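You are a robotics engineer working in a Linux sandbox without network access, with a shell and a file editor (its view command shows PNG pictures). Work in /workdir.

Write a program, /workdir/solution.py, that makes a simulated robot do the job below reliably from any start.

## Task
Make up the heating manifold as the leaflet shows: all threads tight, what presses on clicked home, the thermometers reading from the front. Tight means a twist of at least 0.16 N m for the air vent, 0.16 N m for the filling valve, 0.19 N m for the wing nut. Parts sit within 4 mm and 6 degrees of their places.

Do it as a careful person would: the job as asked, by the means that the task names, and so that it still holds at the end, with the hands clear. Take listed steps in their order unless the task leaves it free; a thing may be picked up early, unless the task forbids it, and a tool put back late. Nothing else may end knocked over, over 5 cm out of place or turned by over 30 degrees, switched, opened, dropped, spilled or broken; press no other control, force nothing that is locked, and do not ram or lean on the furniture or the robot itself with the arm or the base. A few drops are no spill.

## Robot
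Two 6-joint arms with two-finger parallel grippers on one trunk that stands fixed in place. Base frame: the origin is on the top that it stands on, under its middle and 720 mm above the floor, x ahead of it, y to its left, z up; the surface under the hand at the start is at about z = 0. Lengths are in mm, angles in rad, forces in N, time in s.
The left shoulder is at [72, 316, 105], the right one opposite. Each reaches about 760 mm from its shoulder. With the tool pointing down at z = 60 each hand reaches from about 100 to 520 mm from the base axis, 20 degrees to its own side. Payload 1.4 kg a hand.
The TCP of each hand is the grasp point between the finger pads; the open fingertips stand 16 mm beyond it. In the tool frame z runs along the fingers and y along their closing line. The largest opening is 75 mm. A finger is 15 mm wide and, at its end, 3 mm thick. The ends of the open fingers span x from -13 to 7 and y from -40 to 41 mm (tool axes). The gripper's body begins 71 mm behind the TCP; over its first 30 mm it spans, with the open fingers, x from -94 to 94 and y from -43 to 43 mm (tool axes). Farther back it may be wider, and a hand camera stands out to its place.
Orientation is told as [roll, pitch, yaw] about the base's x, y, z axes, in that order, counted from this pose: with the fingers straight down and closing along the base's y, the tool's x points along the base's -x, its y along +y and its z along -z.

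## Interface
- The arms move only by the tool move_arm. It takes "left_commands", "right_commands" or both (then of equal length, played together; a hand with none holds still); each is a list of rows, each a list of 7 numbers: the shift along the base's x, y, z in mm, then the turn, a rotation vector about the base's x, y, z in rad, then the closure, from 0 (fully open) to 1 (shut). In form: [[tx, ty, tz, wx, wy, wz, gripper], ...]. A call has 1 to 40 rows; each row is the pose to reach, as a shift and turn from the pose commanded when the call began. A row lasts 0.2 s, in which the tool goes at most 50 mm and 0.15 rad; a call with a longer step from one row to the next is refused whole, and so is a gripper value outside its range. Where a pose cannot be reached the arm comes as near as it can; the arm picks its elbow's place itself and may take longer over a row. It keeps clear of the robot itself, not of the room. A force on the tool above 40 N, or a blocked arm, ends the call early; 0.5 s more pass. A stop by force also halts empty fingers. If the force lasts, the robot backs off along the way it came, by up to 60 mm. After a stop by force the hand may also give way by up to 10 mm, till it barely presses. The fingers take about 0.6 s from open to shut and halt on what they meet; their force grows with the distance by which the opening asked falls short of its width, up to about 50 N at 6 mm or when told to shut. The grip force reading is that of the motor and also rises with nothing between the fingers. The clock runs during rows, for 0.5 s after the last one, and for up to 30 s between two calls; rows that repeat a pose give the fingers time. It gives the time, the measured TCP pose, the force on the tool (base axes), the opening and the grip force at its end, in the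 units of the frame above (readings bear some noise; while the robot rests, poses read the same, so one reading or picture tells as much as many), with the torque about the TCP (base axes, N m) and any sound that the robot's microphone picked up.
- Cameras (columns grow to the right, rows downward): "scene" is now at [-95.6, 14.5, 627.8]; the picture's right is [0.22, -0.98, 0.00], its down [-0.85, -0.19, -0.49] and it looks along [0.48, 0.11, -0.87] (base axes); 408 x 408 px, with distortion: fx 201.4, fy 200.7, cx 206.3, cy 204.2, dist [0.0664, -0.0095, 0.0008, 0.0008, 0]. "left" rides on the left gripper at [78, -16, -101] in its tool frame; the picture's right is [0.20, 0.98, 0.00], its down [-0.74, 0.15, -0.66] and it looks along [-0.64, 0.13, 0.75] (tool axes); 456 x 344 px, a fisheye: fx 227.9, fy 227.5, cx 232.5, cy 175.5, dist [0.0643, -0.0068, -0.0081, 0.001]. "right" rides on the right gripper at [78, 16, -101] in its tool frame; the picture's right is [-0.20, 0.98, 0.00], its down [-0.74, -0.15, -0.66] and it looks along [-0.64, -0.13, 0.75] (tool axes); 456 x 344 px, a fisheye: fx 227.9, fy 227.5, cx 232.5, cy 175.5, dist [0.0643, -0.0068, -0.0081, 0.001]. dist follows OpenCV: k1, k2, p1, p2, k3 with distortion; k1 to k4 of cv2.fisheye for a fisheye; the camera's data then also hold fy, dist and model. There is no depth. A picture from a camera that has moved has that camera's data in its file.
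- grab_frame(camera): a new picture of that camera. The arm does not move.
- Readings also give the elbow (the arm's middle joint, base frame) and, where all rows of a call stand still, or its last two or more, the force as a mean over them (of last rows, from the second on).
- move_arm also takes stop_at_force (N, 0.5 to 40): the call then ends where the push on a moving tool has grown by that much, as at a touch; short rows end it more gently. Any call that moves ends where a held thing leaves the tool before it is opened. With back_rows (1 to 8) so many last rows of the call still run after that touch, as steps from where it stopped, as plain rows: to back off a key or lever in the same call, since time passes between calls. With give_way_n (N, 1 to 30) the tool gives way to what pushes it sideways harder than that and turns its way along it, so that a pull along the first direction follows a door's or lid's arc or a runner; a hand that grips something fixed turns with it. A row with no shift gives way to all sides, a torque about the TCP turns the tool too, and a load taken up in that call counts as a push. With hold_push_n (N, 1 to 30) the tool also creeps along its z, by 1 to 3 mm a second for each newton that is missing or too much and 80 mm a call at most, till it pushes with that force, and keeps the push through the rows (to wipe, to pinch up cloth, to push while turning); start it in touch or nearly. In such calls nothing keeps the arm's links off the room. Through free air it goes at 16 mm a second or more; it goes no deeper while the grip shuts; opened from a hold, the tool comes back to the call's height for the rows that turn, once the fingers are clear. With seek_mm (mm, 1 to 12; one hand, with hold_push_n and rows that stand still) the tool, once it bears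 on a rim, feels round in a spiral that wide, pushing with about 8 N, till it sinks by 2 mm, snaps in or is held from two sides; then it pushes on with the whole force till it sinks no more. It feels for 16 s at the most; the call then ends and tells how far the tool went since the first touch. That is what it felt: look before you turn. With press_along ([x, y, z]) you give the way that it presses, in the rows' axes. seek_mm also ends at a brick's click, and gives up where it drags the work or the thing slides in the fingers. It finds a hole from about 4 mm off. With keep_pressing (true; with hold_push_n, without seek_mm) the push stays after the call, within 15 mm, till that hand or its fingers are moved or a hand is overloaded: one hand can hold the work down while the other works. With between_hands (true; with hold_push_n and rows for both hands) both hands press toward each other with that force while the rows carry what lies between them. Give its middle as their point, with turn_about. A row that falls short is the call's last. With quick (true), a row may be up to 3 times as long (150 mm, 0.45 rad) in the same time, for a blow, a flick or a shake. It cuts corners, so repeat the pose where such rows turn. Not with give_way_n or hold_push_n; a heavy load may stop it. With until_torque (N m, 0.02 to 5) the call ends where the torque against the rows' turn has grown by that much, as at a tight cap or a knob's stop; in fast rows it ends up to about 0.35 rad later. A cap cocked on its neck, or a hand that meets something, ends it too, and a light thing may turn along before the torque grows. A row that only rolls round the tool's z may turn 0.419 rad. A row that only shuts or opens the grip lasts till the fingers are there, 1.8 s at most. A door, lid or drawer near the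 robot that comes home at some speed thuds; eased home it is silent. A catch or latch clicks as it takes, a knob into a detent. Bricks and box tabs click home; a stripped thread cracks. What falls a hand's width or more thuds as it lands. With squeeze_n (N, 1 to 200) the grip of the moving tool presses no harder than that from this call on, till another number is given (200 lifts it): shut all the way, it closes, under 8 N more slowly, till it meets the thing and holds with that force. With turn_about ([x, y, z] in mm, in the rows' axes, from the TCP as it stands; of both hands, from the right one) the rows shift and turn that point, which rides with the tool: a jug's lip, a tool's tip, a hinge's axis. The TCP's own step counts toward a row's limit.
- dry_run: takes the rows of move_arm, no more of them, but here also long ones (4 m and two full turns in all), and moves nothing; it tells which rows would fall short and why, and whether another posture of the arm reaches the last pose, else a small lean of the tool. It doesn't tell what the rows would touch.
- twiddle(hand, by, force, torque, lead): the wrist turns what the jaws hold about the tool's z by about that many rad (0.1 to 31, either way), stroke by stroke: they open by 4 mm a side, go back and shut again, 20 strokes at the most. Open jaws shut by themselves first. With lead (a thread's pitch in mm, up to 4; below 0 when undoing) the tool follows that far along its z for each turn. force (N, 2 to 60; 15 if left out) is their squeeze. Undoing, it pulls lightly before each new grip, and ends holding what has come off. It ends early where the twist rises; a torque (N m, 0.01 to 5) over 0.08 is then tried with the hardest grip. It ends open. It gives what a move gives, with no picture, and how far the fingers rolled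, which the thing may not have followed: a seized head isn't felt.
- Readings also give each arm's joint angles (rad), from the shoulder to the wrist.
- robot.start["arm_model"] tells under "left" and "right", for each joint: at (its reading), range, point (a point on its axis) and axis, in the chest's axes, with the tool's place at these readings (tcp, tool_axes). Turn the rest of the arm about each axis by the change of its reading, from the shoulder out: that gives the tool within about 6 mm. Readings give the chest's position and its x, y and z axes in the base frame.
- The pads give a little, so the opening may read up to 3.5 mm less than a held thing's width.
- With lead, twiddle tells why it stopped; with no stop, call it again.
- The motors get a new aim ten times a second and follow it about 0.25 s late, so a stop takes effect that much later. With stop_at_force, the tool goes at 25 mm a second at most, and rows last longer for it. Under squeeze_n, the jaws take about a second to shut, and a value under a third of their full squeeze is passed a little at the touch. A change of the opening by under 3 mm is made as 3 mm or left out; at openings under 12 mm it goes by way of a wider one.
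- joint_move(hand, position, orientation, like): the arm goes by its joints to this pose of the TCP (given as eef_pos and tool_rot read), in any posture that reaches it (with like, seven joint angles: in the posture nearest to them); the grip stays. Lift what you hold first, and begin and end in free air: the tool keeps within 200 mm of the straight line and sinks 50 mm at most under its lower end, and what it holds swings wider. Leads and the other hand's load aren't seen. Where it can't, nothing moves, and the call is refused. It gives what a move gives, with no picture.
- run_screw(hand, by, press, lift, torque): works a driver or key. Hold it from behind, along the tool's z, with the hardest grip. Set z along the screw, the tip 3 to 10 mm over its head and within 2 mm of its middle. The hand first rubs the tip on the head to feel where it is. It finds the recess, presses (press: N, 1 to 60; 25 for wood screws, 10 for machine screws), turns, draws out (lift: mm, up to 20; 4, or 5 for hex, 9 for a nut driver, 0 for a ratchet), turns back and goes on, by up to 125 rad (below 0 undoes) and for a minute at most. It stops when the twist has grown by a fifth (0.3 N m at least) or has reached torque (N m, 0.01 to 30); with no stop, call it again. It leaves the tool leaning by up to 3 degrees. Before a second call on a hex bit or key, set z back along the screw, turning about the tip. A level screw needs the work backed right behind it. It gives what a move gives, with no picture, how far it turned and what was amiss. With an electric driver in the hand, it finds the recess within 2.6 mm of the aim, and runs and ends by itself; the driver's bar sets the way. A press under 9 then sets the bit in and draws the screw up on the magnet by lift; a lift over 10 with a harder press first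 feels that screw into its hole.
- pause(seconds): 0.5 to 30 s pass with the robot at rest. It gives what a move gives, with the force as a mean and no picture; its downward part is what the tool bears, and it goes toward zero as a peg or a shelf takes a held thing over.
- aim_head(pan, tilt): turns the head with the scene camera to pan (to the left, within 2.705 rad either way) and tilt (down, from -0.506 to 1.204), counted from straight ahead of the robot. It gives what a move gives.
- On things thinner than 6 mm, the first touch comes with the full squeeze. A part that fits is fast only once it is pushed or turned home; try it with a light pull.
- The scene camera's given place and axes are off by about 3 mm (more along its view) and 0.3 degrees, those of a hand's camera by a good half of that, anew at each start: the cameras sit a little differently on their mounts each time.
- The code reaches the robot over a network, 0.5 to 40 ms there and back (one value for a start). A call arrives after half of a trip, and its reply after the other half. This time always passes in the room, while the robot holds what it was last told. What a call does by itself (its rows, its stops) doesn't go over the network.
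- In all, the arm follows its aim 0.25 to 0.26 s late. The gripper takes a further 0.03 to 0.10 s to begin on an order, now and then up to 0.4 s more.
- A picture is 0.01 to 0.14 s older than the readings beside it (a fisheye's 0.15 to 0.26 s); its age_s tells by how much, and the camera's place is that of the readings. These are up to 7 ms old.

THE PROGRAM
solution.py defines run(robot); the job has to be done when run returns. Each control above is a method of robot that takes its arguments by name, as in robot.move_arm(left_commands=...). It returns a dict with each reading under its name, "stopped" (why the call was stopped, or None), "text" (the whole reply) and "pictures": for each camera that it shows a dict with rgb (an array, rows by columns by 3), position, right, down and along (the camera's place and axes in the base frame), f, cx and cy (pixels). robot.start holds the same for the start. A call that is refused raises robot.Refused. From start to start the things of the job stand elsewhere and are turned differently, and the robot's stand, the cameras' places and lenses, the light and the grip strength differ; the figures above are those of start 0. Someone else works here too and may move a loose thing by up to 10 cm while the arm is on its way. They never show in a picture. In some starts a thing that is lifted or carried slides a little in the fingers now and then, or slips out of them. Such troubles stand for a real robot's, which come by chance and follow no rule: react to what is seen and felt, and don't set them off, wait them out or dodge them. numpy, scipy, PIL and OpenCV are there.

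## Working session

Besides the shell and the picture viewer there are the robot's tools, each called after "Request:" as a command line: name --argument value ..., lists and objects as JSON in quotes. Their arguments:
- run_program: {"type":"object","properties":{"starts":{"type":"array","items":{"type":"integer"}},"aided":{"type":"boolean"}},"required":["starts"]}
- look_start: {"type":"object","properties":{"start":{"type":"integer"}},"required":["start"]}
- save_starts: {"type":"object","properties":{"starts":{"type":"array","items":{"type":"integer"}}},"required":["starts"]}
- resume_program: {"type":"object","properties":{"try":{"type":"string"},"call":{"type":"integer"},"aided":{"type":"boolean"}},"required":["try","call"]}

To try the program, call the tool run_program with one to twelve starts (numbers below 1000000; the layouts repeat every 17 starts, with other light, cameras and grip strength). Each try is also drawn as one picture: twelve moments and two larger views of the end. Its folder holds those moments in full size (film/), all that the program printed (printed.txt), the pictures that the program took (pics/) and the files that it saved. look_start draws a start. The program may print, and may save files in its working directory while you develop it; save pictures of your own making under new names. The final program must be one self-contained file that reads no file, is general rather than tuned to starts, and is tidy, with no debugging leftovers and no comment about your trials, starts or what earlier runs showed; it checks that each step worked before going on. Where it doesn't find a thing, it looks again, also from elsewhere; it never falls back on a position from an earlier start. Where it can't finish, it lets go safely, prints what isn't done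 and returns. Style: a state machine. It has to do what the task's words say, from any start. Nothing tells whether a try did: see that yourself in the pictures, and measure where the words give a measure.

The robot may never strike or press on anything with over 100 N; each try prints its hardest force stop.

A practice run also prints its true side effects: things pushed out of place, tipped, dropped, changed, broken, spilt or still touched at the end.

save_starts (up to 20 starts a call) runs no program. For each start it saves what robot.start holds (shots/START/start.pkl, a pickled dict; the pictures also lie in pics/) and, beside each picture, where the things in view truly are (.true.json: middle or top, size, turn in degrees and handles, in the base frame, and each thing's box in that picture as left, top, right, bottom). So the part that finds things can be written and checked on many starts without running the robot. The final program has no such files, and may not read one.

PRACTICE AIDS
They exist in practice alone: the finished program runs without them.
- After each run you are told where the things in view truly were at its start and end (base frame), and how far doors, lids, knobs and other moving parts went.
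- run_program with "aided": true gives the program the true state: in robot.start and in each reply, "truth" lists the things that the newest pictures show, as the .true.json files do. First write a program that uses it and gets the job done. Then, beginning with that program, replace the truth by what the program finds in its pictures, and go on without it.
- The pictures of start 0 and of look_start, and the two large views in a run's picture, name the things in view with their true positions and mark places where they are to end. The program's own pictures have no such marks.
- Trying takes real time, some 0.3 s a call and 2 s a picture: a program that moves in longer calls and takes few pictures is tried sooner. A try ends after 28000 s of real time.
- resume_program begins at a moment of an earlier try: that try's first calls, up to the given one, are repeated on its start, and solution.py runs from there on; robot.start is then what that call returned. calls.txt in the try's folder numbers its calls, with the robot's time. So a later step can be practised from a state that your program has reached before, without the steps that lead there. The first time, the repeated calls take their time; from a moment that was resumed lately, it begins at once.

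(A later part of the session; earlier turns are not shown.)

```bash
cd /workdir; ls runs | tail -30; wc -l src/*; cp -r src bak/src_r022; ls bak
```

```text
020_start52
020_start53
020_start54
020_start56
020_start57
020_start60
020_start61
020_start62
020_start63
020_start64
020_start65
020_start66
021_start53
021_start56
021_start57
021_start60
021_start62
021_start65
022_start68
022_start69
022_start70
022_start72
022_start73
022_start74
022_start75
022_start76
022_start77
022_start79
022_start82
022_start84
   112 src/a_geom.py
   136 src/b_shape.py
   297 src/c_parts.py
   245 src/d_vision.py
    68 src/e_kin.py
   417 src/f_arm.py
   330 src/g_room.py
   315 src/h_plan.py
   250 src/i_bench.py
   233 src/j_hands.py
   314 src/k_join.py
   209 src/l_job.py
  2926 total
src_0050
src_1
src_1900
src_2
src_2035
src_2050
src_3
src_r019
src_r020
src_r021
src_r022
```

```bash
cd /workdir; cat runs/022_start73/printed.txt | head -60; wc -l runs/022_start73/log.txt
```

```text
trouble: there is no room to set the control unit down
trouble: there is no room to set the control unit down
trouble: there is no room to set the control unit down
trouble: there is no room to set the control unit down
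trouble: there is no room to set the control unit down
trouble: there is no room to set the control unit down
trouble: there is no room to set the control unit down
trouble: there is no room to set the control unit down
trouble: there is no room to set the control unit down
not done: control unit, red bar, blue bar, right clamp, left clamp, right wing nut, left wing nut, flow meter 1, flow meter 2, flow meter 3, flow meter 4, actuator 1, actuator 2, actuator 3, actuator 4, red thermometer, blue thermometer, filling valve, air vent
90 runs/022_start73/log.txt
```

```bash
cd /workdir; cut -c1-260 runs/022_start73/log.txt
```

```text
   0   0 STATE survey
 260 145 missing []
 260 145 missing []
 260 145 missing []
 260 145 missing []
 260 145 SURVEYED bar(183,450)0.51 bar(181,-21)0.59 unit(594,455)0.87 clamp(445,-117)0.97 clamp(602,-210)0.95 actua(302,-124)0.93 actua(365,-315)0.92 actua(471,-365)0.91 actua(469,-263)0.90 therm(430,363)0.85 therm(415,429)0.84 vent(618,588)0.71 valve(480,532)
 260 145 SKIP ()
 260 145 STATE clear
 260 145 CLEAR red thermometer [430 364 13.1] 4.742713
 260 145 STATE pick
 297 149    remeasure blue thermometer q 0.813 first 0.813 hidden False n 72.2 moved [-0.9 -1.6 0.7|0.001 -0.003 0.006]
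 297 149    dial 0.592 turn -0.105
 297 149    remeasure flow meter q 1 first 1 hidden True n 14.1 moved [0.6 -0.8 -0.0|0.001 -0.005 0.091]
 297 149    remeasure flow meter q 0.967 first 0.967 hidden False n 60 moved [-2.6 1.5 -0.8|0.005 -0.008 0.053]
 297 149    remeasure red thermometer q 0.952 first 0.952 hidden False n 86.2 moved [-0.5 0.7 0.7|0.003 -0.004 0.017]
 297 149    dial 0.567 turn 0.07
 300 151    remeasure red thermometer q 0.913 first 0.913 hidden False n 91 moved [0.1 -1.0 -0.1|0.003 0.000 -0.016]
 300 151    dial 0.663 turn 0.017
 305 154   grip red thermometer above 0.315 off [-0.7 0.5 0.3|0.009 -0.006 -0.011] width 39.1 of 40 loose False F 0.07
 307 156    hold red thermometer sup 1 first 1 n 61.3 moved [-0.2 -0.0 0.3|0.005 -0.004 -0.000] w 39.1
 307 156    dial 0.574 turn 0
 307 156 STATE set_down
 312 160    hold red thermometer sup 0.988 first 0.988 n 62.5 moved [-0.025 -0.013 -0.089 0.001 -0.006 -0] w 39.1
 312 160    dial 0.525 turn 0
 320 164   set down red thermometer miss [0.3 0.8 0.0|-0.002 0.005 0.007] above 2.38 F 3.45 lean 0
 324 167    remeasure flow meter q 0.941 first 0.941 hidden False n 55.5 moved [-0.0 -1.4 0.6|0.001 -0.002 -0.008]
 324 167    remeasure flow meter q 0.946 first 0.946 hidden False n 20.5 moved [1.2 -3.1 0.4|0.000 0.000 0.022]
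 324 167    remeasure red thermometer q 0.885 first 0.885 hidden False n 85.1 moved [0.2 -1.3 1.3|0.006 -0.001 -0.030]
 324 167    dial 0.62 turn 0.035
 324 167 STATE clear
 324 170 CLEAR flow meter [327 389 27.9] 4.785133
 324 170 STATE pick
 329 174    remeasure blue thermometer q 0.847 first 0.847 hidden False n 31.7 moved [1.7 -0.1 0.0|0.003 -0.007 0.058]
 329 174    dial 0.242 turn -0.07
 329 174    remeasure flow meter q 0.825 first 0.825 hidden False n 25.4 moved [1.8 1.3 0.0|-0.000 -0.004 0.005]
 329 174    remeasure flow meter q 0.996 first 0.996 hidden False n 68.7 moved [-1.6 1.7 0.1|0.003 -0.013 0.066]
 329 174    remeasure flow meter q 0.946 first 0.946 hidden False n 56.8 moved [1.0 0.2 -0.8|0.003 -0.005 -0.011]
 332 176    remeasure flow meter q 0.954 first 0.954 hidden False n 68.5 moved [-0.5 0.0 0.2|0.003 -0.001 0.031]
 335 178   grip flow meter above 0.689 off [-1.4 -0.9 0.7|-0.008 -0.005 -0.006] width 26.2 of 28 loose False F -0.08
 337 180    hold flow meter sup 0.981 first 0.981 n 36.1 moved [-0.1 -0.0 0.2|0.000 0.005 0.000] w 26.2
 337 180 STATE set_down
 342 184    hold flow meter sup 1 first 1 n 33.4 moved [-0.1 0.1 0.3|-0.000 0.004 -0.000] w 26.2
 348 187   set down flow meter miss [1.0 -0.2 0.0|-0.000 -0.012 0.009] above 1.03 F 2.04 lean 0
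 352 190    remeasure flow meter q 0.925 first 0.925 hidden False n 57.2 moved [-0.9 -0.3 -0.7|-0.002 -0.008 0.005]
 352 190 STATE clear
 352 190 CLEAR wing nut [293 -50.7 9.04] 9.195028
 352 190 STATE pick
 359 194    remeasure actuator q 0.98 first 0.98 hidden False n 53.2 moved [2.9 -0.5 1.2|0.001 -0.000 -0.005]
 359 194    remeasure wing nut q 0.692 first 0.692 hidden False n 94.6 moved [0.9 -1.1 0.3|-0.012 0.028 -0.063]
 363 196    remeasure wing nut q 0.768 first 0.768 hidden False n 129 moved [0.4 0.5 1.4|-0.040 0.028 0.044]
 370 200   grip wing nut above 2.78 off [0.5 -0.1 2.8|0.004 0.011 -0.016] width 42.5 of 44 loose False F 0.2
 372 202    hold wing nut sup 0.819 first 0.819 n 101 moved [0.1 0.2 -0.6|0.027 0.011 -0.013] w 42.5
 372 202 STATE set_down
 380 206    hold wing nut sup 0.896 first 0.896 n 111 moved [0.2 -0.0 -0.0|-0.011 0.000 0.006] w 42.5
 387 210   set down wing nut miss [1.0 -0.5 0.0|-0.001 -0.011 0.013] above 2.98 F 3.65 lean 0.524
 391 213    remeasure flow meter q 0.877 first 0.877 hidden True n 14.1 moved [-1.0 -1.7 -0.4|0.002 0.005 0.012]
 391 213    remeasure wing nut q 0.993 first 0.993 hidden False n 93.9 moved [10.3 9.8 -0.2|0.025 0.009 -3.128]
 391 213 STATE clear
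 391 213 STATE choose
 391 213 checkpoint 213
 391 213 PLAN control unit [595 456 16.5] merit 0.87 left cost 27.341412 final False tilt 0.562
 391 213 STATE pick
 399 217    remeasure control unit q 0.876 first 0.876 hidden False n 222 moved [-1.6 -0.7 1.8|-0.004 -0.005 -0.002]
 402 219    remeasure control unit q 0.808 first 0.808 hidden False n 198 moved [-0.3 1.2 0.4|0.002 0.002 0.001]
 405 221   grip control unit above 0.638 off [-0.3 0.2 1.0|-0.002 -0.009 0.011] width 43.5 of 54 loose True F 0.21
 408 223 STATE set_down
 408 223 TROUBLE there is no room to set the control unit down
 408 223 STATE recover
 408 223 STATE set_down
 408 223 TROUBLE there is no room to set the control unit down
 408 223 STATE recover
 408 223 STATE set_down
 408 223 TROUBLE there is no room to set the control unit down
 408 223 STATE recover
 408 223 STATE set_down
 408 223 TROUBLE there is no room to set the control unit down
 408 223 STATE recover
 408 223 STATE set_down
 408 223 TROUBLE there is no room to set the control unit down
 408 223 STATE recover
 408 223 STATE set_down
 408 223 TROUBLE there is no room to set the control unit down
 408 223 STATE recover
 408 223 STATE set_down
 408 223 TROUBLE there is no room to set the control unit down
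 408 223 STATE recover
 408 223 STATE set_down
 408 223 TROUBLE there is no room to set the control unit down
 408 223 STATE finish
 409 225 END ['control unit', 'red bar', 'blue bar', 'right clamp', 'left clamp', 'right wing nut', 'left wing nut', 'flow meter 1', 'flow meter 2', 'flow meter 3', 'flow meter 4', 'actuator 1', 'actuator 2', 'actuator 3', 'actuator 4', 'red thermometer', 'blu
```

```bash
cd /workdir; cat src/l_job.py src/j_hands.py
```

```text
# --------------------------------------------------------------------------------------------- the job

MOST_TRIES, MOST_SETBACKS, MOST_TIME = 20, 150, 11000


class Job(Joining):
    """The state machine. Each state is a method that gives the next one; any Trouble leads to recover.

    survey -> clear -> choose -> pick -> offer -> fasten -> check -> choose ... -> finish
    A part that is in the way, or can't be fitted as it lies, goes by set_down; a missing one is sought in search.
    """

    def __init__(self, robot):
        super().__init__(robot)
        self.places = leaflet_places()
        self.place = self.move = self.trouble = None
        self.setbacks, self.in_a_row, self.shifts, self.searched = 0, 0, 0, set()

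    def run(self, state=None):
        state = state or self.survey
        while state is not None:
            try:
                log('STATE', state.__name__)
                state = state()
            except (Trouble, self.robot.Refused) as trouble:
                say('trouble:', trouble)
                log('TROUBLE', trouble)
                self.trouble, self.setbacks, self.in_a_row = trouble, self.setbacks + 1, self.in_a_row + 1
                state = self.recover if self.setbacks < MOST_SETBACKS and self.in_a_row < 8 else self.finish

    def survey(self):
        self.take_stock()
        return self.clear

    def clear(self):
        """Moves parts away from where the bars will overhang the plate."""
        room = self.room
        for part in room.loose() * (not room.mounted()):
            margin = 8 if part.kind.proper.weight > 1 else 32
            if part.merit > 0.2 and self.shifts < 10 and room.from_bars(apply(part.pose, part.kind.hull)).min() < margin:
                self.place = next(place for place in self.places if place.kind is part.kind.proper)
                self.move, self.shifts = self.planner.plan(part, self.place.pose(room.plate), 1), self.shifts + 1
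                log('CLEAR', part.kind.name, part.middle, self.move and self.move.cost)
                if self.move is not None:
                    return self.pick
        return self.choose

    def choose(self):
        """Takes up the leaflet's next step and plans the next move for it."""
        room = self.room
        place = next((place for place in self.places if not place.done and place.tries < MOST_TRIES), None)
        if place is None or max(arm.reply['t'] for arm in self.arms) > MOST_TIME or any(
                not other.done and other.step < place.step and other.kind.joint == 'lay' for other in self.places):
            return self.finish
        if place is not self.place:
            self.planner.barred = []
        self.place, self.in_a_row = place, 0
        place.tries += 1
        parts = [place.part] if place.part else sorted(room.loose(place.kind), key=lambda part: -part.merit)
        parts = [part for part in parts if part.merit > 0.2] or parts[:place.kind in self.searched]
        self.move = self.turning_move(place.part) if place.part and place.kind.joint == 'screw' else None
        for part in sorted(parts, key=lambda part: length(part.middle - room.plate.pose[:3, 3]) - 400 * min(part.merit, 0.5)):
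            if self.move is not None and (part.place or self.move.cost < REGRASP_COST + 2):
                break
            move = self.planner.plan(part, place.pose(room.plate))
            if move is not None and (self.move is None or move.cost < self.move.cost) and not (part.place and move.stops is not None):
                self.move = move
        if self.move is not None:
            m = self.move  # dev
            log('PLAN', place.label, m.part.middle, 'merit', m.part.merit, m.arm.hand, 'cost', m.cost, 'final', m.stops is None, 'tilt', angle_between((m.part.pose @ m.part.kind.grasps[m.number])[:3, 2], -EZ))
            return self.pick
        log('NO PLAN', place.label, [part.middle for part in parts])
        self.planner.barred = []
        self.places.sort(key=lambda other: (other.step, other is place))
        for part in parts:
            if part.place is None:
                self.forget(part, part.middle)
        return self.search

    def search(self):
        self.look_for(self.place.kind, self.trail)
        self.searched.add(self.place.kind)
        self.place.tries += 2 * (not self.room.loose(self.place.kind))
        return self.choose

    def pick(self):
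        arm, part = self.move.arm, self.move.part
        self.take_hold(self.move)
        self.in_a_row = 0
        if part.place is not None:
            arm.heard = ''
            self.sight_seat(arm, self.place)
            return self.fasten
        arm.rise(HOVER)
        self.measure_hold(arm, arm.look())
        return self.offer if self.move.stops is None else self.set_down

    def set_down(self):
        self.lay_down(self.move.arm, self.move.stops)
        return self.clear

    def offer(self):
        self.put_on(self.move.arm, self.place)
        self.place.part, self.move.part.place = self.move.part, self.place
        return self.fasten

    def fasten(self):
        arm, place = self.move.arm, self.place
        if place.kind.joint == 'press':
            self.press_home(arm, place)
        elif place.kind.joint == 'lay':
            self.straighten(arm, place)
        place.fast = place.kind.joint != 'screw' or self.screw_home(arm, place)
        self.let_go(arm, self.left_at(arm))
        return self.check

    def left_at(self, arm):
        """Where the load stands on its place."""
        place = self.place
        turn = heading((inverse(place.seen) @ arm.tool() @ arm.held)[:3, 0]) * (place.kind.joint == 'screw')
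        height = np.clip(self.above(arm, place), 0, place.kind.lodged) * (not place.fast)
        return shift(z=height) @ place.pose(self.room.plate) @ place.turn @ spin(EZ, turn)

    def check(self):
        """Looks at the part that has just been left on the manifold, and decides whether the step is done."""
        place, part = self.place, self.place.part
        seat = place.pose(self.room.plate) @ place.turn
        T = self.measure_seated(part, self.move.arm.look())
        if T is not None and place.kind.joint == 'lay':
            place.fast = length(T[:3, 3]) < 4.5 and length(difference(T, np.eye(4))[3:]) < 0.1
        elif T is not None:
            place.fast &= length(T[:2, 3]) < 8 and angle_between(T[:3, 2], EZ) < 0.2
        if place.fast:
            place.done = True
            if T is not None and not place.kind.round:
                part.pose = seat @ shift(*T[:2, 3] * ('bar' in place.label)) @ spin(EZ, heading(T[:3, 0]))
            say('done:', place.label)
            log('DONE', place.label)
        elif T is not None:
            part.pose = seat @ T
            if place.kind.joint == 'lay' or T[2, 3] > place.kind.lodged + 2 and not place.threaded:
                part.place = place.part = None
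        elif not place.threaded:
            self.forget(part, part.middle)
        return self.choose

    def recover(self):
        """Frees the arms after a setback, and goes on from what the hand then holds."""
        if isinstance(self.trouble, (Barred, Unseen)) and self.move is not None:
            self.planner.barred += [self.sought, (self.move.arm, self.move.arm.q)]
        for arm in self.arms:
            part, place, empty = arm.load, self.place, isinstance(self.trouble, Slipped) or arm.width < 3
            if part is not None and place.seen is not None and self.move.stops is None:
                dropped_on = empty and length(self.offset(arm, place)[:2]) < 12
                entered = part.place is not None and self.above(arm, place) < place.kind.lodged + 2
                if dropped_on or entered or place.threaded:
                    place.part, part.place, place.fast = part, place, arm.snapped()
                    part.pose, arm.load = self.left_at(arm), None
                else:
                    part.place = place.part = None
            if arm.load is None and place and place.part and arm is self.move.arm and not place.done:
                arm.back_off(HOVER, max(arm.opening, place.kind.widths[0] + 16))
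                return self.check
            if arm.load is not None and empty:
                self.lose(arm)
            elif arm.adrift:
                arm.back_off(30, 0 if arm.load else max(arm.opening, arm.width + 16))
        if not self.calibrated:
            return self.survey
        if isinstance(self.trouble, Unseen):
            self.find_manifold()
        if self.move is None or self.move.arm.load is None:
            if isinstance(self.trouble, NoWay):
                self.place.tries -= 0.75
            return self.clear
        if self.move.stops is None and self.in_a_row < 2 and not isinstance(self.trouble, NoWay):
            return self.offer
        self.move.stops = self.refuges(self.move.part)
        return self.set_down

    def refuges(self, part):
        """Poses on the bench in which the load may be left; a round one is to lie as it did when it was taken up."""
        T = part.settled(part.middle + EZ)
        rests = [shift(*-T[:2, 3]) @ T] if part.kind.round else part.kind.rests[:2]
        stops = np.concatenate(self.planner.stations(part, rests)[0])
        if self.in_a_row > 3:
            self.planner.barred = []
        return np.r_[stops, T[None]] if self.room.from_bars(T[:3, 3]) > 40 else stops

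    def finish(self):
        """Takes the hands clear, with nothing in them, and says what is not done."""
        for arm in self.arms:
            try:
                if arm.load is not None and arm.load.place is None:
                    self.lay_down(arm, self.refuges(arm.load))
                elif arm.load is not None or arm.adrift:
                    arm.load = None
                    arm.back_off(HOVER, arm.width + 16)
                self.park(arm)
            except (Trouble, self.robot.Refused) as trouble:
                say('trouble:', trouble)
        undone = [place.label for place in self.places if not place.done]
        say('not done: ' + ', '.join(undone) if undone else 'the manifold is made up')


def run(robot):
    Job(robot).run()


# ------------------------------------------------------------------------------------- handling parts

PAD = np.array([0.0, 0.0, 8.0])
GRASP_SLACK = np.array([1.8, 1.8, 2, 0.06, 0.06, 0.05])
WIDE_SPANS, NARROW_SPANS = (14, 9, 6, 4, 2.5, 2), (6, 4, 2.5, 2)


def dial_upright(part, picture, T):
    """The pose T of a part; that of a thermometer is turned to suit its dial, if the picture shows that clearly."""
    if not part.kind.dial:
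        return T
    turned, clarity = dial_heading(picture, T)
    log('   dial', clarity, 'turn', difference(turned, T)[5])
    return turned if clarity > (0.3 if length(difference(turned, T)) < 0.12 else 0.45) else T


class Handling(Bench):
    """Taking parts up and setting them down, guided by the hand's camera."""

    def remeasure(self, part, picture, spans, reaches=()):
        """Fits a part anew where it is thought to lie, or else within one of these reaches of that, in any of its forms.

        Says whether it is there, or may be, being hidden.
        """
        kind, bodies = part.kind, self.room.bodies(part)
        others = picture.hand + in_camera(picture, bodies)

        def quality(found):
            return found.fit.support * colour_share(picture, found.kind, found.fit.pose, others)[0] * (found.fit.count > 14)

        def within(reach):
            return lambda p: np.linalg.norm((p - part.middle)[:, :2], axis=1) < reach

        def credit(found):
            return quality(found) - 0.03 * self.room.afloat(found) + 0.08 * (found.kind is kind)

        best = first = max((Sweep(picture, None).measure(kind, part.pose @ turn, others, spans) for turn in kind.mix_ups), key=quality)
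        hidden = colour_share(picture, kind, inverse(picture.pose) @ part.pose, others)[1] < 0.45
        forms = kind.forms if (part.upset or kind.round) and self.room.afloat(part) < 15 else [kind]
        doubtful = 1.0 if part.upset else 0.7 if len(forms) + len(kind.rests) > 2 else 0.3
        for reach, enough in zip(reaches, (doubtful, 0.3)):
            if quality(best) < enough and not hidden:
                sweep, floor = Sweep(picture, bodies), self.room.floor(part.middle)
                rivals = [[best] * (form is best.kind) + sweep.parts(form, within(reach), bodies, 3, floor, 2 + reach / 50)
                          for form in forms]
                rivals = [max(some, key=lambda f: quality(f) * math.sqrt(f.fit.count) * (1.15 if f is first else 1))
                          for some in rivals if some]
                best = max((f for f in rivals if f.kind is best.kind or quality(f) > 0.55), key=credit)
                log('   forms', [(f.kind.name, round(quality(f), 2), round(self.room.afloat(f), 1)) for f in rivals]) if len(forms) > 1 else 0  # dev
        log('   remeasure', kind.name, 'q', quality(best), 'first', quality(first), 'hidden', hidden, 'n', best.fit.count, 'moved', difference(best.pose, part.pose))
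        if quality(best) < 0.3:
            return hidden
        kind = part.kind = best.kind
        part.shape, part.picture, part.merit = kind.shape, None, max(part.merit, quality(best))
        flipped = len(kind.turns) > 1 and best.rest is kind.rests[0] and best.pose[:3, 0] @ part.pose[:3, 0] < 0
        part.pose = dial_upright(part, picture, best.pose @ spin(EZ, pi * flipped))
        if not kind.round and part.rest is not kind.rests[0]:
            level = part.settled(part.middle + EZ)
            part.pose = shift(*(part.middle - apply(level, kind.middle))) @ level
        return True

    def locate(self, part, picture):
        """Measures a part and its loose neighbours in a picture from close by; says whether it may be there."""
        for other in self.room.loose():
            if other is not part and length(other.middle - part.middle) < 110:
                self.remeasure(other, picture, (9, 6, 4, 2.5, 2))
        return self.remeasure(part, picture, WIDE_SPANS, (35, 140) if part.place is None else ())

    def forget(self, part, near):
        """Gives up a part that is not where it was thought to be; it is to be sought near this point."""
        self.room.parts.remove(part)
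        self.trail = near
        if part.place is not None:
            part.place.part, part.place = None, None

    def lose(self, arm):
        """Looks below the hand for the load that has slipped out of it."""
        part, arm.load = arm.load, None
        arm.back_off(25, part.kind.widths[0] + 22)
        self.find_again(arm, part, arm.tool()[:3, 3])

    def find_again(self, arm, part, near):
        """Looks how a part has come to lie that has left the fingers near this point."""
        self.forget(part, near * (1, 1, 0))
        self.take_in(arm.look(), [part.kind.proper])
        log('   LOST', part.kind.name, self.trail, [(p.kind.name, p.middle.round(), round(p.merit, 2)) for p in self.room.loose(part.kind.proper)])

    def take_hold(self, move):
        """Closes the fingers on the move's part. If its looks keep changing with the view, it is taken as planned."""
        arm, part, kind = move.arm, move.part, move.part.kind
        grasps, width = kind.grasps[kind.family == kind.family[move.number]], kind.widths[move.number]
        expected, planned = part.pose, part.pose @ kind.grasps[move.number]

        def nearest_grasp():
            grip = min(grasps, key=lambda G: length((part.pose @ G - planned)[:3, :3]))
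            if kind.round or part.rest is kind.rests[0]:
                return grip
            tips = apply(part.pose @ grip, hand_balls(arm.hand, round(width))[:, :3])[:, 2].min() - self.room.floor(part.middle)
            return grip @ shift(z=np.clip(tips + 1.2, 0, 5.5))

        def surprising(limit):
            return length(difference(part.pose @ nearest_grasp(), planned) / np.repeat([16, 0.3], 3)) > limit

        self.hover(arm, planned, HOVER, move.opening)
        if not (self.locate(part, arm.look()) or self.room.doubted(part) or part.place and part.place.threaded):
            self.room.phantoms.append(part)
            self.forget(part, part.middle)
            raise Trouble(f'the {kind.name} is not where it was')
        if part.kind is not kind:
            raise Trouble(f'what was taken for the {kind.name} is the {part.kind.name}')
        if surprising(1):
            part.surprises, step = part.surprises + 1, (part.middle - apply(expected, kind.middle)) * (1, 1, 0)
            if part.surprises % 4 or length(step) > 8:
                raise Trouble(f'the {kind.name} lies otherwise than thought')
            part.pose = shift(*step) @ expected
        planned = part.pose @ nearest_grasp()
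        arm.approach(planned, PAD, GRASP_SLACK, 7)
        self.remeasure(part, arm.look(), NARROW_SPANS)
        if surprising(2):
            part.failures.append((arm.hand, planned))
            arm.rise(HOVER)
            raise Trouble(f'the {kind.name} lies otherwise than it seemed from above')
        grip = nearest_grasp()
        goal = part.pose @ grip
        arm.steer(goal, PAD, GRASP_SLACK)
        above = arm.lower(apply(goal, PAD)[2], PAD)
        off = difference(inverse(arm.tool()) @ goal, np.eye(4))
        if above > 6:
            log('  blocked', kind.name, 'above', above, 'F', arm.push)
            part.failures.append((arm.hand, goal))
            self.planner.barred.append((arm, arm.joints(goal)))
            arm.rise(HOVER - min(above, 25))
            raise Trouble(f'the hand does not get down to the {kind.name}')
        arm.grip(0)
        log('  grip', kind.name, 'above', above, 'off', off, 'width', arm.width, 'of', width, 'loose', kind.loose[move.number], 'F', arm.push)
        arm.firm = not kind.loose[move.number]
        if not (width - 6 if arm.firm else 4) < arm.width < width + 4:
            part.failures.append((arm.hand, goal))
            empty = arm.width < 4
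            arm.grip(move.opening)
            arm.rise(HOVER)
            if empty and part.merit < 0.35 or len(part.failures) > 3:
                self.room.phantoms.append(part)
                self.forget(part, part.middle)
            raise Trouble(f'the fingers did not close on the {kind.name} as they should')
        if not arm.firm and len(kind.rests) == 1:
            grip = min(kind.grasps[~kind.loose], key=lambda G: length((G - grip)[:3, :3]))
        part.picture, part.views, part.surprises = None, [], 0
        arm.load, arm.held = part, shift(off[0], 0, off[2]) @ spin(EY, off[4]) @ inverse(grip)

    def measure_hold(self, arm, picture, doubting=False):
        """Measures how a firmly held load sits in the fingers; unless it is on its seat, it may have slid far."""
        if arm.width < 3:
            raise Slipped(f'the {arm.load.kind.name} has slipped out of the fingers')
        if not arm.firm:
            return
        kind, to_camera = arm.load.kind, inverse(arm.mount)
        others = picture.hand + in_camera(picture, self.room.bodies())

        def fitted(T, give, spans):
            lever = apply(to_camera, PAD) - T[:3, 3]
            prior = information([give, 0.5, give, 0.012, give / 35, 0.012], to_camera[:3, :3], lever)
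            twist = np.r_[0, 0, 0, T[:3, 2]] * 0.1 * (kind.joint == 'screw' and not kind.round)
            return fit_edges(picture, kind.shape, T, np.linalg.inv(np.linalg.inv(prior) + np.outer(twist, twist)), others, spans=spans)

        fit = first = fitted(to_camera @ arm.held, 1.5, (10, 7, 4, 2.5, 2))
        if doubting or fit.support < 0.65 and arm.load.place is None:
            slides = [shift(x, 0, z) @ shift(*PAD) @ spin(EY, turn) @ shift(*-PAD)
                      for turn in (0, -0.3, 0.3) for x in (0, -8, 8) for z in (-6, 0, 7, 14)]
            fits = sorted((fitted(to_camera @ slide @ arm.held, 6, (14, 9, 5)) for slide in slides), key=lambda f: -f.count)
            fits = [fit] + [fitted(f.pose, 3, (7, 4, 2.5, 2)) for f in fits[:6]]
            fit = max(fits, key=lambda f: f.count * (1.5 - 0.3 * doubting if f is first else 1) * (f.support > 0.45 or f is first))
        log('   hold', kind.name, 'sup', fit.support, 'first', first.support, 'n', fit.count, 'moved', difference(arm.mount @ fit.pose, arm.held), 'w', arm.width)
        if fit.support > 0.42:
            arm.held = arm.mount @ inverse(picture.pose) @ dial_upright(arm.load, picture, picture.pose @ fit.pose)

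    def carry(self, arm, targets, final, height):
        """Takes the load to this height over the best of the targets, and gives the number of that."""
        for _ in range(4):
            k, _ = self.planner.placing(arm, arm.load, targets, inverse(arm.held), arm.width, final, 60)
            if k is None:
                break
            try:
                self.hover(arm, targets[k] @ inverse(arm.held), height)
                return k
            except NoWay:
                continue
        raise NoWay(f'there is no room to set the {arm.load.kind.name} down')

    @staticmethod
    def let_go(arm, T):
        """Opens the fingers on a part that rests at T, and leaves it."""
        arm.load.pose, arm.load = T, None
        arm.grip(arm.width + 16)
        arm.rise(HOVER)

    @staticmethod
    def landed(arm, poses):
        """These poses of the load, lowered till it meets the bench, or till the hand all but does."""
        balls = hand_balls(arm.hand, round(arm.width + 12))
        heights = apply(poses @ inverse(arm.held), balls[:, :3])[..., 2] - balls[:, 3]
        lowest = np.minimum(apply(poses, arm.load.shape.corners)[..., 2].min(1), heights[:, balls[:, 2] > -2].min(1) + 1)
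        lowest -= np.clip(lowest + 4 - heights[:, balls[:, 3] > 0].min(1), 0, 5)
        return np.array([shift(z=-z) @ T for z, T in zip(lowest, poses)])

    def lay_down(self, arm, stops):
        """Sets the load down on the bench in one of these poses, or near one."""
        part, random = arm.load, self.planner.random
        slack = np.array([4, 4, 2, 0.03, 0.03, min(0.1, 8 / part.kind.size.max())])
        stops = self.landed(arm, stops)
        try:
            k = self.carry(arm, stops, False, 30)
        except NoWay:
            steps = random.uniform(-1, 1, (60, 6)) * (12, 12, 0, 0, 0, 0.15)
            stops = np.array([nudged(stops[random.integers(len(stops))], step) for step in steps])
            stops = stops[self.planner.margins(part, stops) > 4]
            k = self.carry(arm, stops, False, 30)
        part.stays.append(stops[k])
        self.measure_hold(arm, arm.look())
        stop, point = self.landed(arm, stops[k:k + 1])[0], apply(arm.held, part.kind.middle)
        goal = stop @ inverse(arm.held)
        arm.approach(goal, point, slack, 8)
        miss = arm.steer(goal, point, slack)
        above = arm.lower(apply(goal, point)[2] - 2, point)
        log('  set down', part.kind.name, 'miss', miss, 'above', above, 'F', arm.push, 'lean', angle_between(stop[:3, 2], EZ))
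        part.pose, part.failures = arm.tool() @ arm.held, []
        self.let_go(arm, part.settled(part.middle + EZ))
        if part.kind is part.kind.proper:
            self.locate(part, arm.look())
        else:
            self.find_again(arm, part, apply(stop, part.kind.middle))
```

```bash
cd /workdir; cat src/h_plan.py
```

```text
# ------------------------------------------------------------------------------------------- planning

HOVER = 45.0
REGRASP_COST = 4.0
BENCH_HALF = 530.0


class Move:
    """One pick and place: the arm, the part, the number of the grasp and the opening before it.

    stops are the poses in which the part may be set down on the bench; they are None if it goes to its place.
    """

    def __init__(self, arm, part, number, opening, stops, cost):
        self.arm, self.part, self.number, self.opening, self.stops, self.cost = arm, part, number, opening, stops, cost


def load_points(arm):
    return None if arm.load is None else apply(arm.held, arm.load.kind.hull)


def column(arm, T, heights):
    """The postures with the tool at these heights above T."""
    return arm.near_joints(np.array([shift(z=h) @ T for h in heights]))


def posture_cost(arm, T):
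    """How awkward it is to work with the tool at T; infinite where the arm can't."""
    q = arm.joints(T)
    room = leeway(q)
    return np.where(room > 0.04, 1.5 * ramp(-room, -0.2, -0.04) ** 2 + ramp(-q[..., 2], -0.85, -0.4) ** 2
                    + 2 * (1 + T[..., 2, 2]), np.inf)


def bench_cost(kind, T, numbers=slice(None)):
    """For grasps of a part that rests at T: how near the hand comes to the bench, and how lopsided it holds.

    A nut that lies on its barrel may have rolled onto one wing; only upright fingers then meet both wings.
    """
    tools, widths, loose = T @ kind.grasps[numbers], kind.widths[numbers], kind.loose[numbers]
    cost = np.full(len(tools), np.inf)
    suited = np.where(loose, abs(T[2, 2] - kind.rests[-1][2, 2]) < 0.5, np.abs(tools[:, 2, 1]) < (0.55 if kind.round else 0.2))
    index = np.nonzero(suited & (tools[:, 2, 2] < -0.4))[0]
    for width in np.unique(widths[index]):
        some = index[widths[index] == width]
        balls = hand_balls('right', round(min(width + 16, OPEN)))
        height = apply(tools[some], balls[:, :3])[..., 2] - balls[:, 3]
        tips, body = height[:, balls[:, 2] > -12].min(1), height[:, balls[:, 2] <= -12].min(1)
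        fits = (tips > (0.5 if kind.round else -1.5)) & (body > 2.5)
        cost[some] = np.where(fits, 2 * ramp(-body, -14, -2.5) ** 2 + ramp(-tips, -3, 0), np.inf)
    rolls = not kind.round and abs(T[2, 2]) < 0.2
    cost += np.where(loose, 4 + 3 * rolls + np.maximum(widths - kind.widths[0], 0) / 25, 6 * rolls * ramp(tools[:, 2, 2], -0.92, -0.72))
    return cost + 8 * tools[:, 2, 1] ** 2


def view_cost(T):
    """How poorly the camera tells where a part lies between the fingers, when it looks along the bench."""
    return 2 * ramp(-T[..., 2, :3] @ unit(CAMERA * (1, 0, 1)), -0.55, -0.2) ** 2


def failure_cost(part, arm, tools):
    """How often the arm has failed to get hold of the part with its tool turned much like each of these."""
    return sum((3.0 * (np.linalg.norm(tools[:, :3, :3] - tool[:3, :3], axis=(1, 2)) < 0.5)
                for hand, tool in part.failures if hand == arm.hand), np.zeros(len(tools)))


def mount_cost(arm, kind, T):
    """Adds to posture_cost: pressing and turning need the wrist above the work, and turning needs it wound back."""
    cost = posture_cost(arm, T) + 1.5 * ramp(-arm.joints(T)[..., 2], -0.95, -0.5) ** 2
    if kind.joint != 'lay':
        wrist = TOOL * T[..., :2, 2] + (kind.joint == 'press') * TOOL_OFFSET * T[..., :2, 0]
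        cost = cost + (np.linalg.norm(wrist, axis=-1) / 55) ** 4
    if kind.joint == 'screw':
        cost = cost + 0.4 * (SIDE[arm.hand] * arm.joints(T)[..., 5] - LOWEST[5])
    return cost


class Planner:
    """Chooses grasps, places to set a part down on the way, and paths."""

    def __init__(self, room):
        self.room, self.barred = room, []
        self.random = np.random.default_rng(1)
        self.views = self.random.uniform([-1.5, -0.6, 0.6, 0.0, 0.8, -1.9], [1.7, 1.1, 2.3, 1.45, 2.34, 1.9], (24000, 6))

    def route(self, arm, goal, opening, beyond=()):
        """A clear path to the posture goal, or None. The robot's guard has to pass it, and the postures beyond it."""
        start, load = arm.q, load_points(arm)
        ends = self.room.clearance(arm, np.array([start, goal]), opening, load=load)
        if ends[1] < 0 or leeway(goal) < 0.02:
            return None
        swing = np.array([550, 550, 450, 300, 250, 130]) + (0 if load is None else np.abs(load).max())
        marks = np.array([0 * CAMERA, CAMERA])

        def clear(a, b, most, slope):
            """Near either end the gap may be small; it has to grow with the level distance from there."""
            q = np.linspace(a, b, int(np.abs(b - a) @ swing / 22) + 3)
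            spots = apply(arm.tool(np.r_[[start, goal], q]), marks)[..., :2]
            away = np.linalg.norm(spots[2:, None] - spots[:2], axis=3).max(2)
            need = np.minimum((np.minimum(ends, 3 + most / 4) - 2 + slope * away).min(1), most)
            return all((self.room.clearance(arm, q[k::4], opening, load=load, most=most + 1) > need[k::4]).all()
                       for k in (2, 0, 1, 3))

        def lifted(q, height, upright):
            return column(arm, arm.tool(q), [height])[0] if upright else arm.raised(q, [height])[0]

        def trials(count):
            yield []
            for level, upright in itertools.product((110, 150, 200, 260), (False, True)):
                up = [lifted(q, max(20.0, level - arm.tool(q)[2, 3]), upright) for q in (start, goal)]
                yield from ([up[1]], [up[0]], up)
            for k in range(count):
                up = [lifted(q, self.random.uniform(20, 160), k % 2) for q in (start, goal)]
                via = (up[0] + up[1]) / 2 + self.random.normal(0, 1, 6) * (0.35, 0.2, 0.3, 0.3, 0.3, 0.5)
                yield [up[0], via, up[1]]

        refusals = 0
        for most, slope, count in ((30, 0.3, 8), (16, 0.2, 40), (8, 0.06, 40)):
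            for vias in trials(count):
                path = [start, *(np.clip(q, LOWEST + 0.05, HIGHEST - 0.05) for q in vias), goal]
                if all(clear(a, b, most, slope) for a, b in zip(path, path[1:])):
                    if arm.would_pass(path[1:] + list(beyond)):
                        return path[1:]
                    refusals += 1
                    if refusals > 6:
                        return None
        return None

    def room_cost(self, arm, T, opening, part, width, present):
        """How tight it is for the hand to come down to T, close to this width on the part and go up again.

        It is infinite where the hand would touch anything; present says whether the part is in the open fingers' way.
        """
        q = arm.raised(arm.joints(T), (0, 15, 30, HOVER))
        if any(other is arm and np.abs(posture - q[0]).max() < 0.2 for other, posture in self.barred):
            return np.inf
        gap = self.room.clearance(arm, q, opening, None if present else part, tips=6.0).min()
        if gap < 1 or leeway(q).min() < 0.02 or self.room.clearance(arm, q[:2], width, part, tips=6.0).min() < 0.5:
            return np.inf
        return 3 * ramp(-gap, -7, -1) ** 2 + 12 * (present and self.guarded(arm, q[0], opening))

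    def guarded(self, arm, q, opening):
        """Whether the hand is so near to the robot itself in this posture that its guard would object."""
        (T, centres), balls = arm.tool(q[None], links=True), hand_balls(arm.hand, round(opening))
        gap = (self.room.robot_gap(arm, apply(T, balls[:, :3]), centres) - balls[:, 3]).min()
        return gap < 55 and not arm.would_reach(arm.raised(q, [-4])[0], opening)

    def best_tool(self, arm, tools, cost, part, width, spares, present=False, most=10):
        """Of these tool poses, each with a cost so far, the one that is best with the room it finds.

        Gives its whole cost, its number and the best opening; that is width and one of the spares, the first if it can.
        """
        best = np.inf, None, None
        for k in np.argsort(cost)[:most]:
            for rank, opening in enumerate(np.minimum(width + np.array(spares), OPEN)):
                if cost[k] + 0.4 * rank < best[0]:
                    total = cost[k] + 0.4 * rank + self.room_cost(arm, tools[k], opening, part, width, present)
                    best = (total, k, opening) if total < best[0] else best
        return best

    def placing(self, arm, part, targets, grip, width, final, most=24):
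        """Of the poses in which the part may be set down with this grasp, the number of the best and its cost."""
        tools = targets @ grip
        cost = mount_cost(arm, part.kind, tools) if final else posture_cost(arm, tools) + 8 * tools[:, 2, 1] ** 2
        cost, k, _ = self.best_tool(arm, tools, cost, part, width, [12], most=most)
        return k, cost

    def margins(self, part, poses):
        """How much room there is to spare around the part in each of these poses on the bench."""
        room = self.room
        hull = apply(poses, part.kind.hull[:16 + int(part.kind.size.max() / 7)])
        gaps = [room.gap(hull.reshape(-1, 3), part, 50.0, bench=False).reshape(hull.shape[:2]), room.from_bars(hull) - 30,
                BENCH_HALF - np.abs(hull[..., 1] - room.plate.pose[1, 3]), hull[..., 0] - 20]
        gaps += [np.linalg.norm(hull[..., :2] - foot[:2], axis=2) - 105 for foot in (*map(arm_base, SIDE), 0 * EX)]
        return np.min(gaps, (0, 2), initial=50)

    def stations(self, part, rests):
        """Free places on the bench for the part in each of these ways to rest, with a cost for each."""
        kind, room, bulky = part.kind, self.room, part.kind.size.max() > 300
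        spots = np.array([(x, y, 0.0) for x in range(130, 531, 25) for y in range(-550, 551, 25)])
        reach = np.min([np.linalg.norm(spots[:, :2] - arm_base(hand)[:2], axis=1) for hand in SIDE], 0)
        gap = np.minimum(room.gap(spots + 20 * EZ, part, 110.0, bench=False), room.from_bars(spots) - 25)
        gap -= kind.size[:2].min() / 2
        keep = (reach > (150 if bulky else 190)) & (reach < 440) & (gap > (7 if bulky else 22)) & room.on_bench(spots)
        spots, poses, costs = spots[keep][np.argsort(-gap[keep])], [], []
        for rest in rests:
            chosen = []
            for yaw in [0] if kind.alike and rest is kind.rests[0] else np.arange(0, 2 * pi, pi / (12 if bulky else 6)):
                T = np.array([shift(*spot) @ spin(EZ, yaw) @ rest for spot in spots]).reshape(-1, 4, 4)
                gap, first = self.margins(part, T), len(chosen)
                for k in np.argsort(-gap, kind='stable'):
                    if gap[k] > 7 and all(length((T[k] - other)[:2, 3]) > 45 for other, _ in chosen[first:]):
                        chosen.append((T[k], 1.5 * ramp(-gap[k], -50, -14) ** 2 + 3 * ramp(-gap[k], -14, -7)))
            poses.append(np.array([T for T, _ in chosen]).reshape(-1, 4, 4))
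            costs += [cost + length((T - part.pose)[:2, 3]) / 600
                      + 3.0 * sum(length((T - stay)[:3, 2:] * (40, 1)) < 30 for stay in part.stays) for T, cost in chosen]
        return poses, np.array(costs)

    def visit_costs(self, kind, poses, families=slice(None)):
        """For each arm, pose (all resting alike) and family of grasps: the cost, were nothing in the way."""
        costs = np.full((len(self.room.arms), len(poses), kind.family.max() + 1), np.inf, np.float32)
        base = bench_cost(kind, poses[0])
        usable = np.nonzero((base < np.inf) & np.isin(kind.family, np.arange(costs.shape[2])[families]))[0]
        for a, arm in enumerate(self.room.arms):
            for some in batches(usable, 1 + 20000 // len(poses)):
                cost = posture_cost(arm, poses[:, None] @ kind.grasps[some]) + base[some]
                for k, family in enumerate(kind.family[some]):
                    costs[a, :, family] = np.minimum(costs[a, :, family], cost[:, k])
        return costs

    @staticmethod
    def cheapest_way(kind, poses, visits, tolls, mounts, least):
        """The cost and the steps (arm, place, family) from place 0 to the goal (place -1), with least to two stops.

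        A part may be stood up leaning a little, that is with the tool placed as for a steeper family.
        """
        steeper = [np.arange(len(kind.steeper))]
        for _ in kind.leaning_costs[1:]:
            steeper.append(kind.steeper[steeper[-1]])
        steeper, lying = np.array(steeper), poses[:, 2, 2] < 0.7
        extra = np.where(np.outer(lying, kind.leaning_costs), np.inf, kind.leaning_costs)
        drops, onward, values = visits, [mounts], []
        for families, cost in zip(steeper[1:], np.float32(extra.T[1:])):
            drops = np.minimum(drops, visits[..., families] + cost[:, None])
        for _ in range(2):
            values.append(np.float32((visits + onward[-1][:, None]).min((0, 2)) + tolls))
            onward.append((drops + values[-1][:, None]).min(1))
        totals = [(visits[:, 0] + cost).min() if stops >= least else np.inf for stops, cost in enumerate(onward)]
        steps, place = [], 0
        for stops in range(int(np.argmin(totals)), -1, -1):
            a, family = np.unravel_index(np.argmin(visits[:, place] + onward[stops]), mounts.shape)
            steps.append((a, place, family))
            place = int(np.argmin(drops[a, :, family] + values[stops - 1])) if stops else -1
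            lean = np.argmin(visits[a, place, steeper[:, family]] + extra[place]) if stops else 0
            steps.append((a, place, steeper[lean, family]))
        return min(totals), steps

    def plan(self, part, goal, least=0):
        """The next move that takes a part toward its goal with at least so many stops, or that tips a fallen one; or None."""
        kind = part.kind
        if kind is kind.proper:
            return self.first_move(part, goal @ kind.turns, least)
        (poses,), costs = self.stations(part, [kind.outcome])
        poses = poses[np.argsort(costs)[:max(40, len(costs) // 2)], None]
        for tip in kind.tips * (len(poses) > 0):
            goals = (poses @ tip @ kind.turns).reshape(-1, 4, 4)
            move = self.first_move(part, goals, 0)
            if move is not None:
                move.stops = goals if move.stops is None else move.stops
                return move
        return None

    def first_move(self, part, goals, least):
        """The first move on the part's cheapest way to one of the goals, or None.

        The way is first sought as if nothing stood about; then the room at each of its steps is checked.
        The longer the search goes on, the more it favours the steps that it has checked.
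        """
        kind, arms = part.kind, self.room.arms
        poses, tolls, loose = part.pose[None], np.array([np.inf]), kind.loose[kind.first]
        mounts = np.full((len(arms), len(loose)), np.inf, np.float32)
        mounts[:, ~loose] = [mount_cost(arm, kind, goals[:, None] @ kind.grasps[kind.first[~loose]]).min(0) for arm in arms]
        visits, checked, widened = self.visit_costs(kind, poses), {}, False
        for attempt in range(700):
            doubt = np.full(visits.shape, 0.25 + attempt / 100, np.float32)
            for step in checked:
                if step[1] >= 0:
                    doubt[step] = 0
            total, steps = self.cheapest_way(kind, poses, visits + doubt, tolls, mounts, least)
            if total > REGRASP_COST + 2 and not widened:
                stations, costs = self.stations(part, kind.rests)
                start = np.where(loose, visits[:, 0].min(0), 0)
                useful = start <= min(np.sort(start[loose])[:60].max(initial=0), 99)
                visits = np.concatenate([visits] + [self.visit_costs(kind, T, useful) for T in stations if len(T)], 1)
                poses, tolls, widened = np.concatenate([poses] + stations), np.r_[tolls, costs + REGRASP_COST], True
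                continue
            if total == np.inf:
                break
            unchecked = [step for step in steps if step not in checked]
            if not unchecked:
                (a, _, _), (_, place, family) = steps[:2]
                number, opening = checked[steps[0]]
                tools = poses[place] @ kind.grasps[kind.family == family]
                return Move(arms[a], part, number, opening, None if place < 0 else tools @ inverse(kind.grasps[number]), total)
            a, place, family = step = unchecked[0]
            members, width = np.nonzero(kind.family == family)[0], kind.widths[kind.first[family]]
            if place < 0:
                checked[step], mounts[a, family] = self.placing(arms[a], part, goals, kind.grasps[members[0]], width,
                                                                kind is kind.proper)
                continue
            tools = poses[place] @ kind.grasps[members]
            cost = posture_cost(arms[a], tools) + bench_cost(kind, poses[place], members)
            if place == 0:
                cost = cost + view_cost(tools) + failure_cost(part, arms[a], tools)
            part.pose = poses[place]
            visits[a, place, family], k, opening = self.best_tool(arms[a], tools, cost, part, width, [22, 14], True)
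            part.pose = poses[0]
            checked[step] = None if k is None else (members[k], opening)
        return None

    def viewpoints(self, arm, picture, points):
        """Postures in free air, and for each how well its camera would see each of the points (0 to 1)."""
        T = arm.tool(self.views)
        camera = T @ arm.mount
        keep = (T[:, 2, 3] > 135) & (T[:, 2, 2] < -0.55) & (camera[:, 2, 3] > 190) & (camera[:, 2, 3] < 330)
        sweep, sight = Sweep(picture, []), []
        sweep.open = cv2.erode(sweep.open.astype(np.uint8), np.ones((11, 11), np.uint8), borderValue=0) > 0
        for some in batches(camera[keep], 200):
            p = apply(inverse(some), points).astype(np.float32)
            distance = np.linalg.norm(p, axis=2)
            steep = (some[:, 2, 3, None] - points[:, 2]) / distance
            sight.append(np.float32(sweep.shows(picture.pixels(p)) * ramp(-distance, -440, -310) * ramp(steep, 0.45, 0.65)))
        return self.views[keep], np.concatenate(sight)
```

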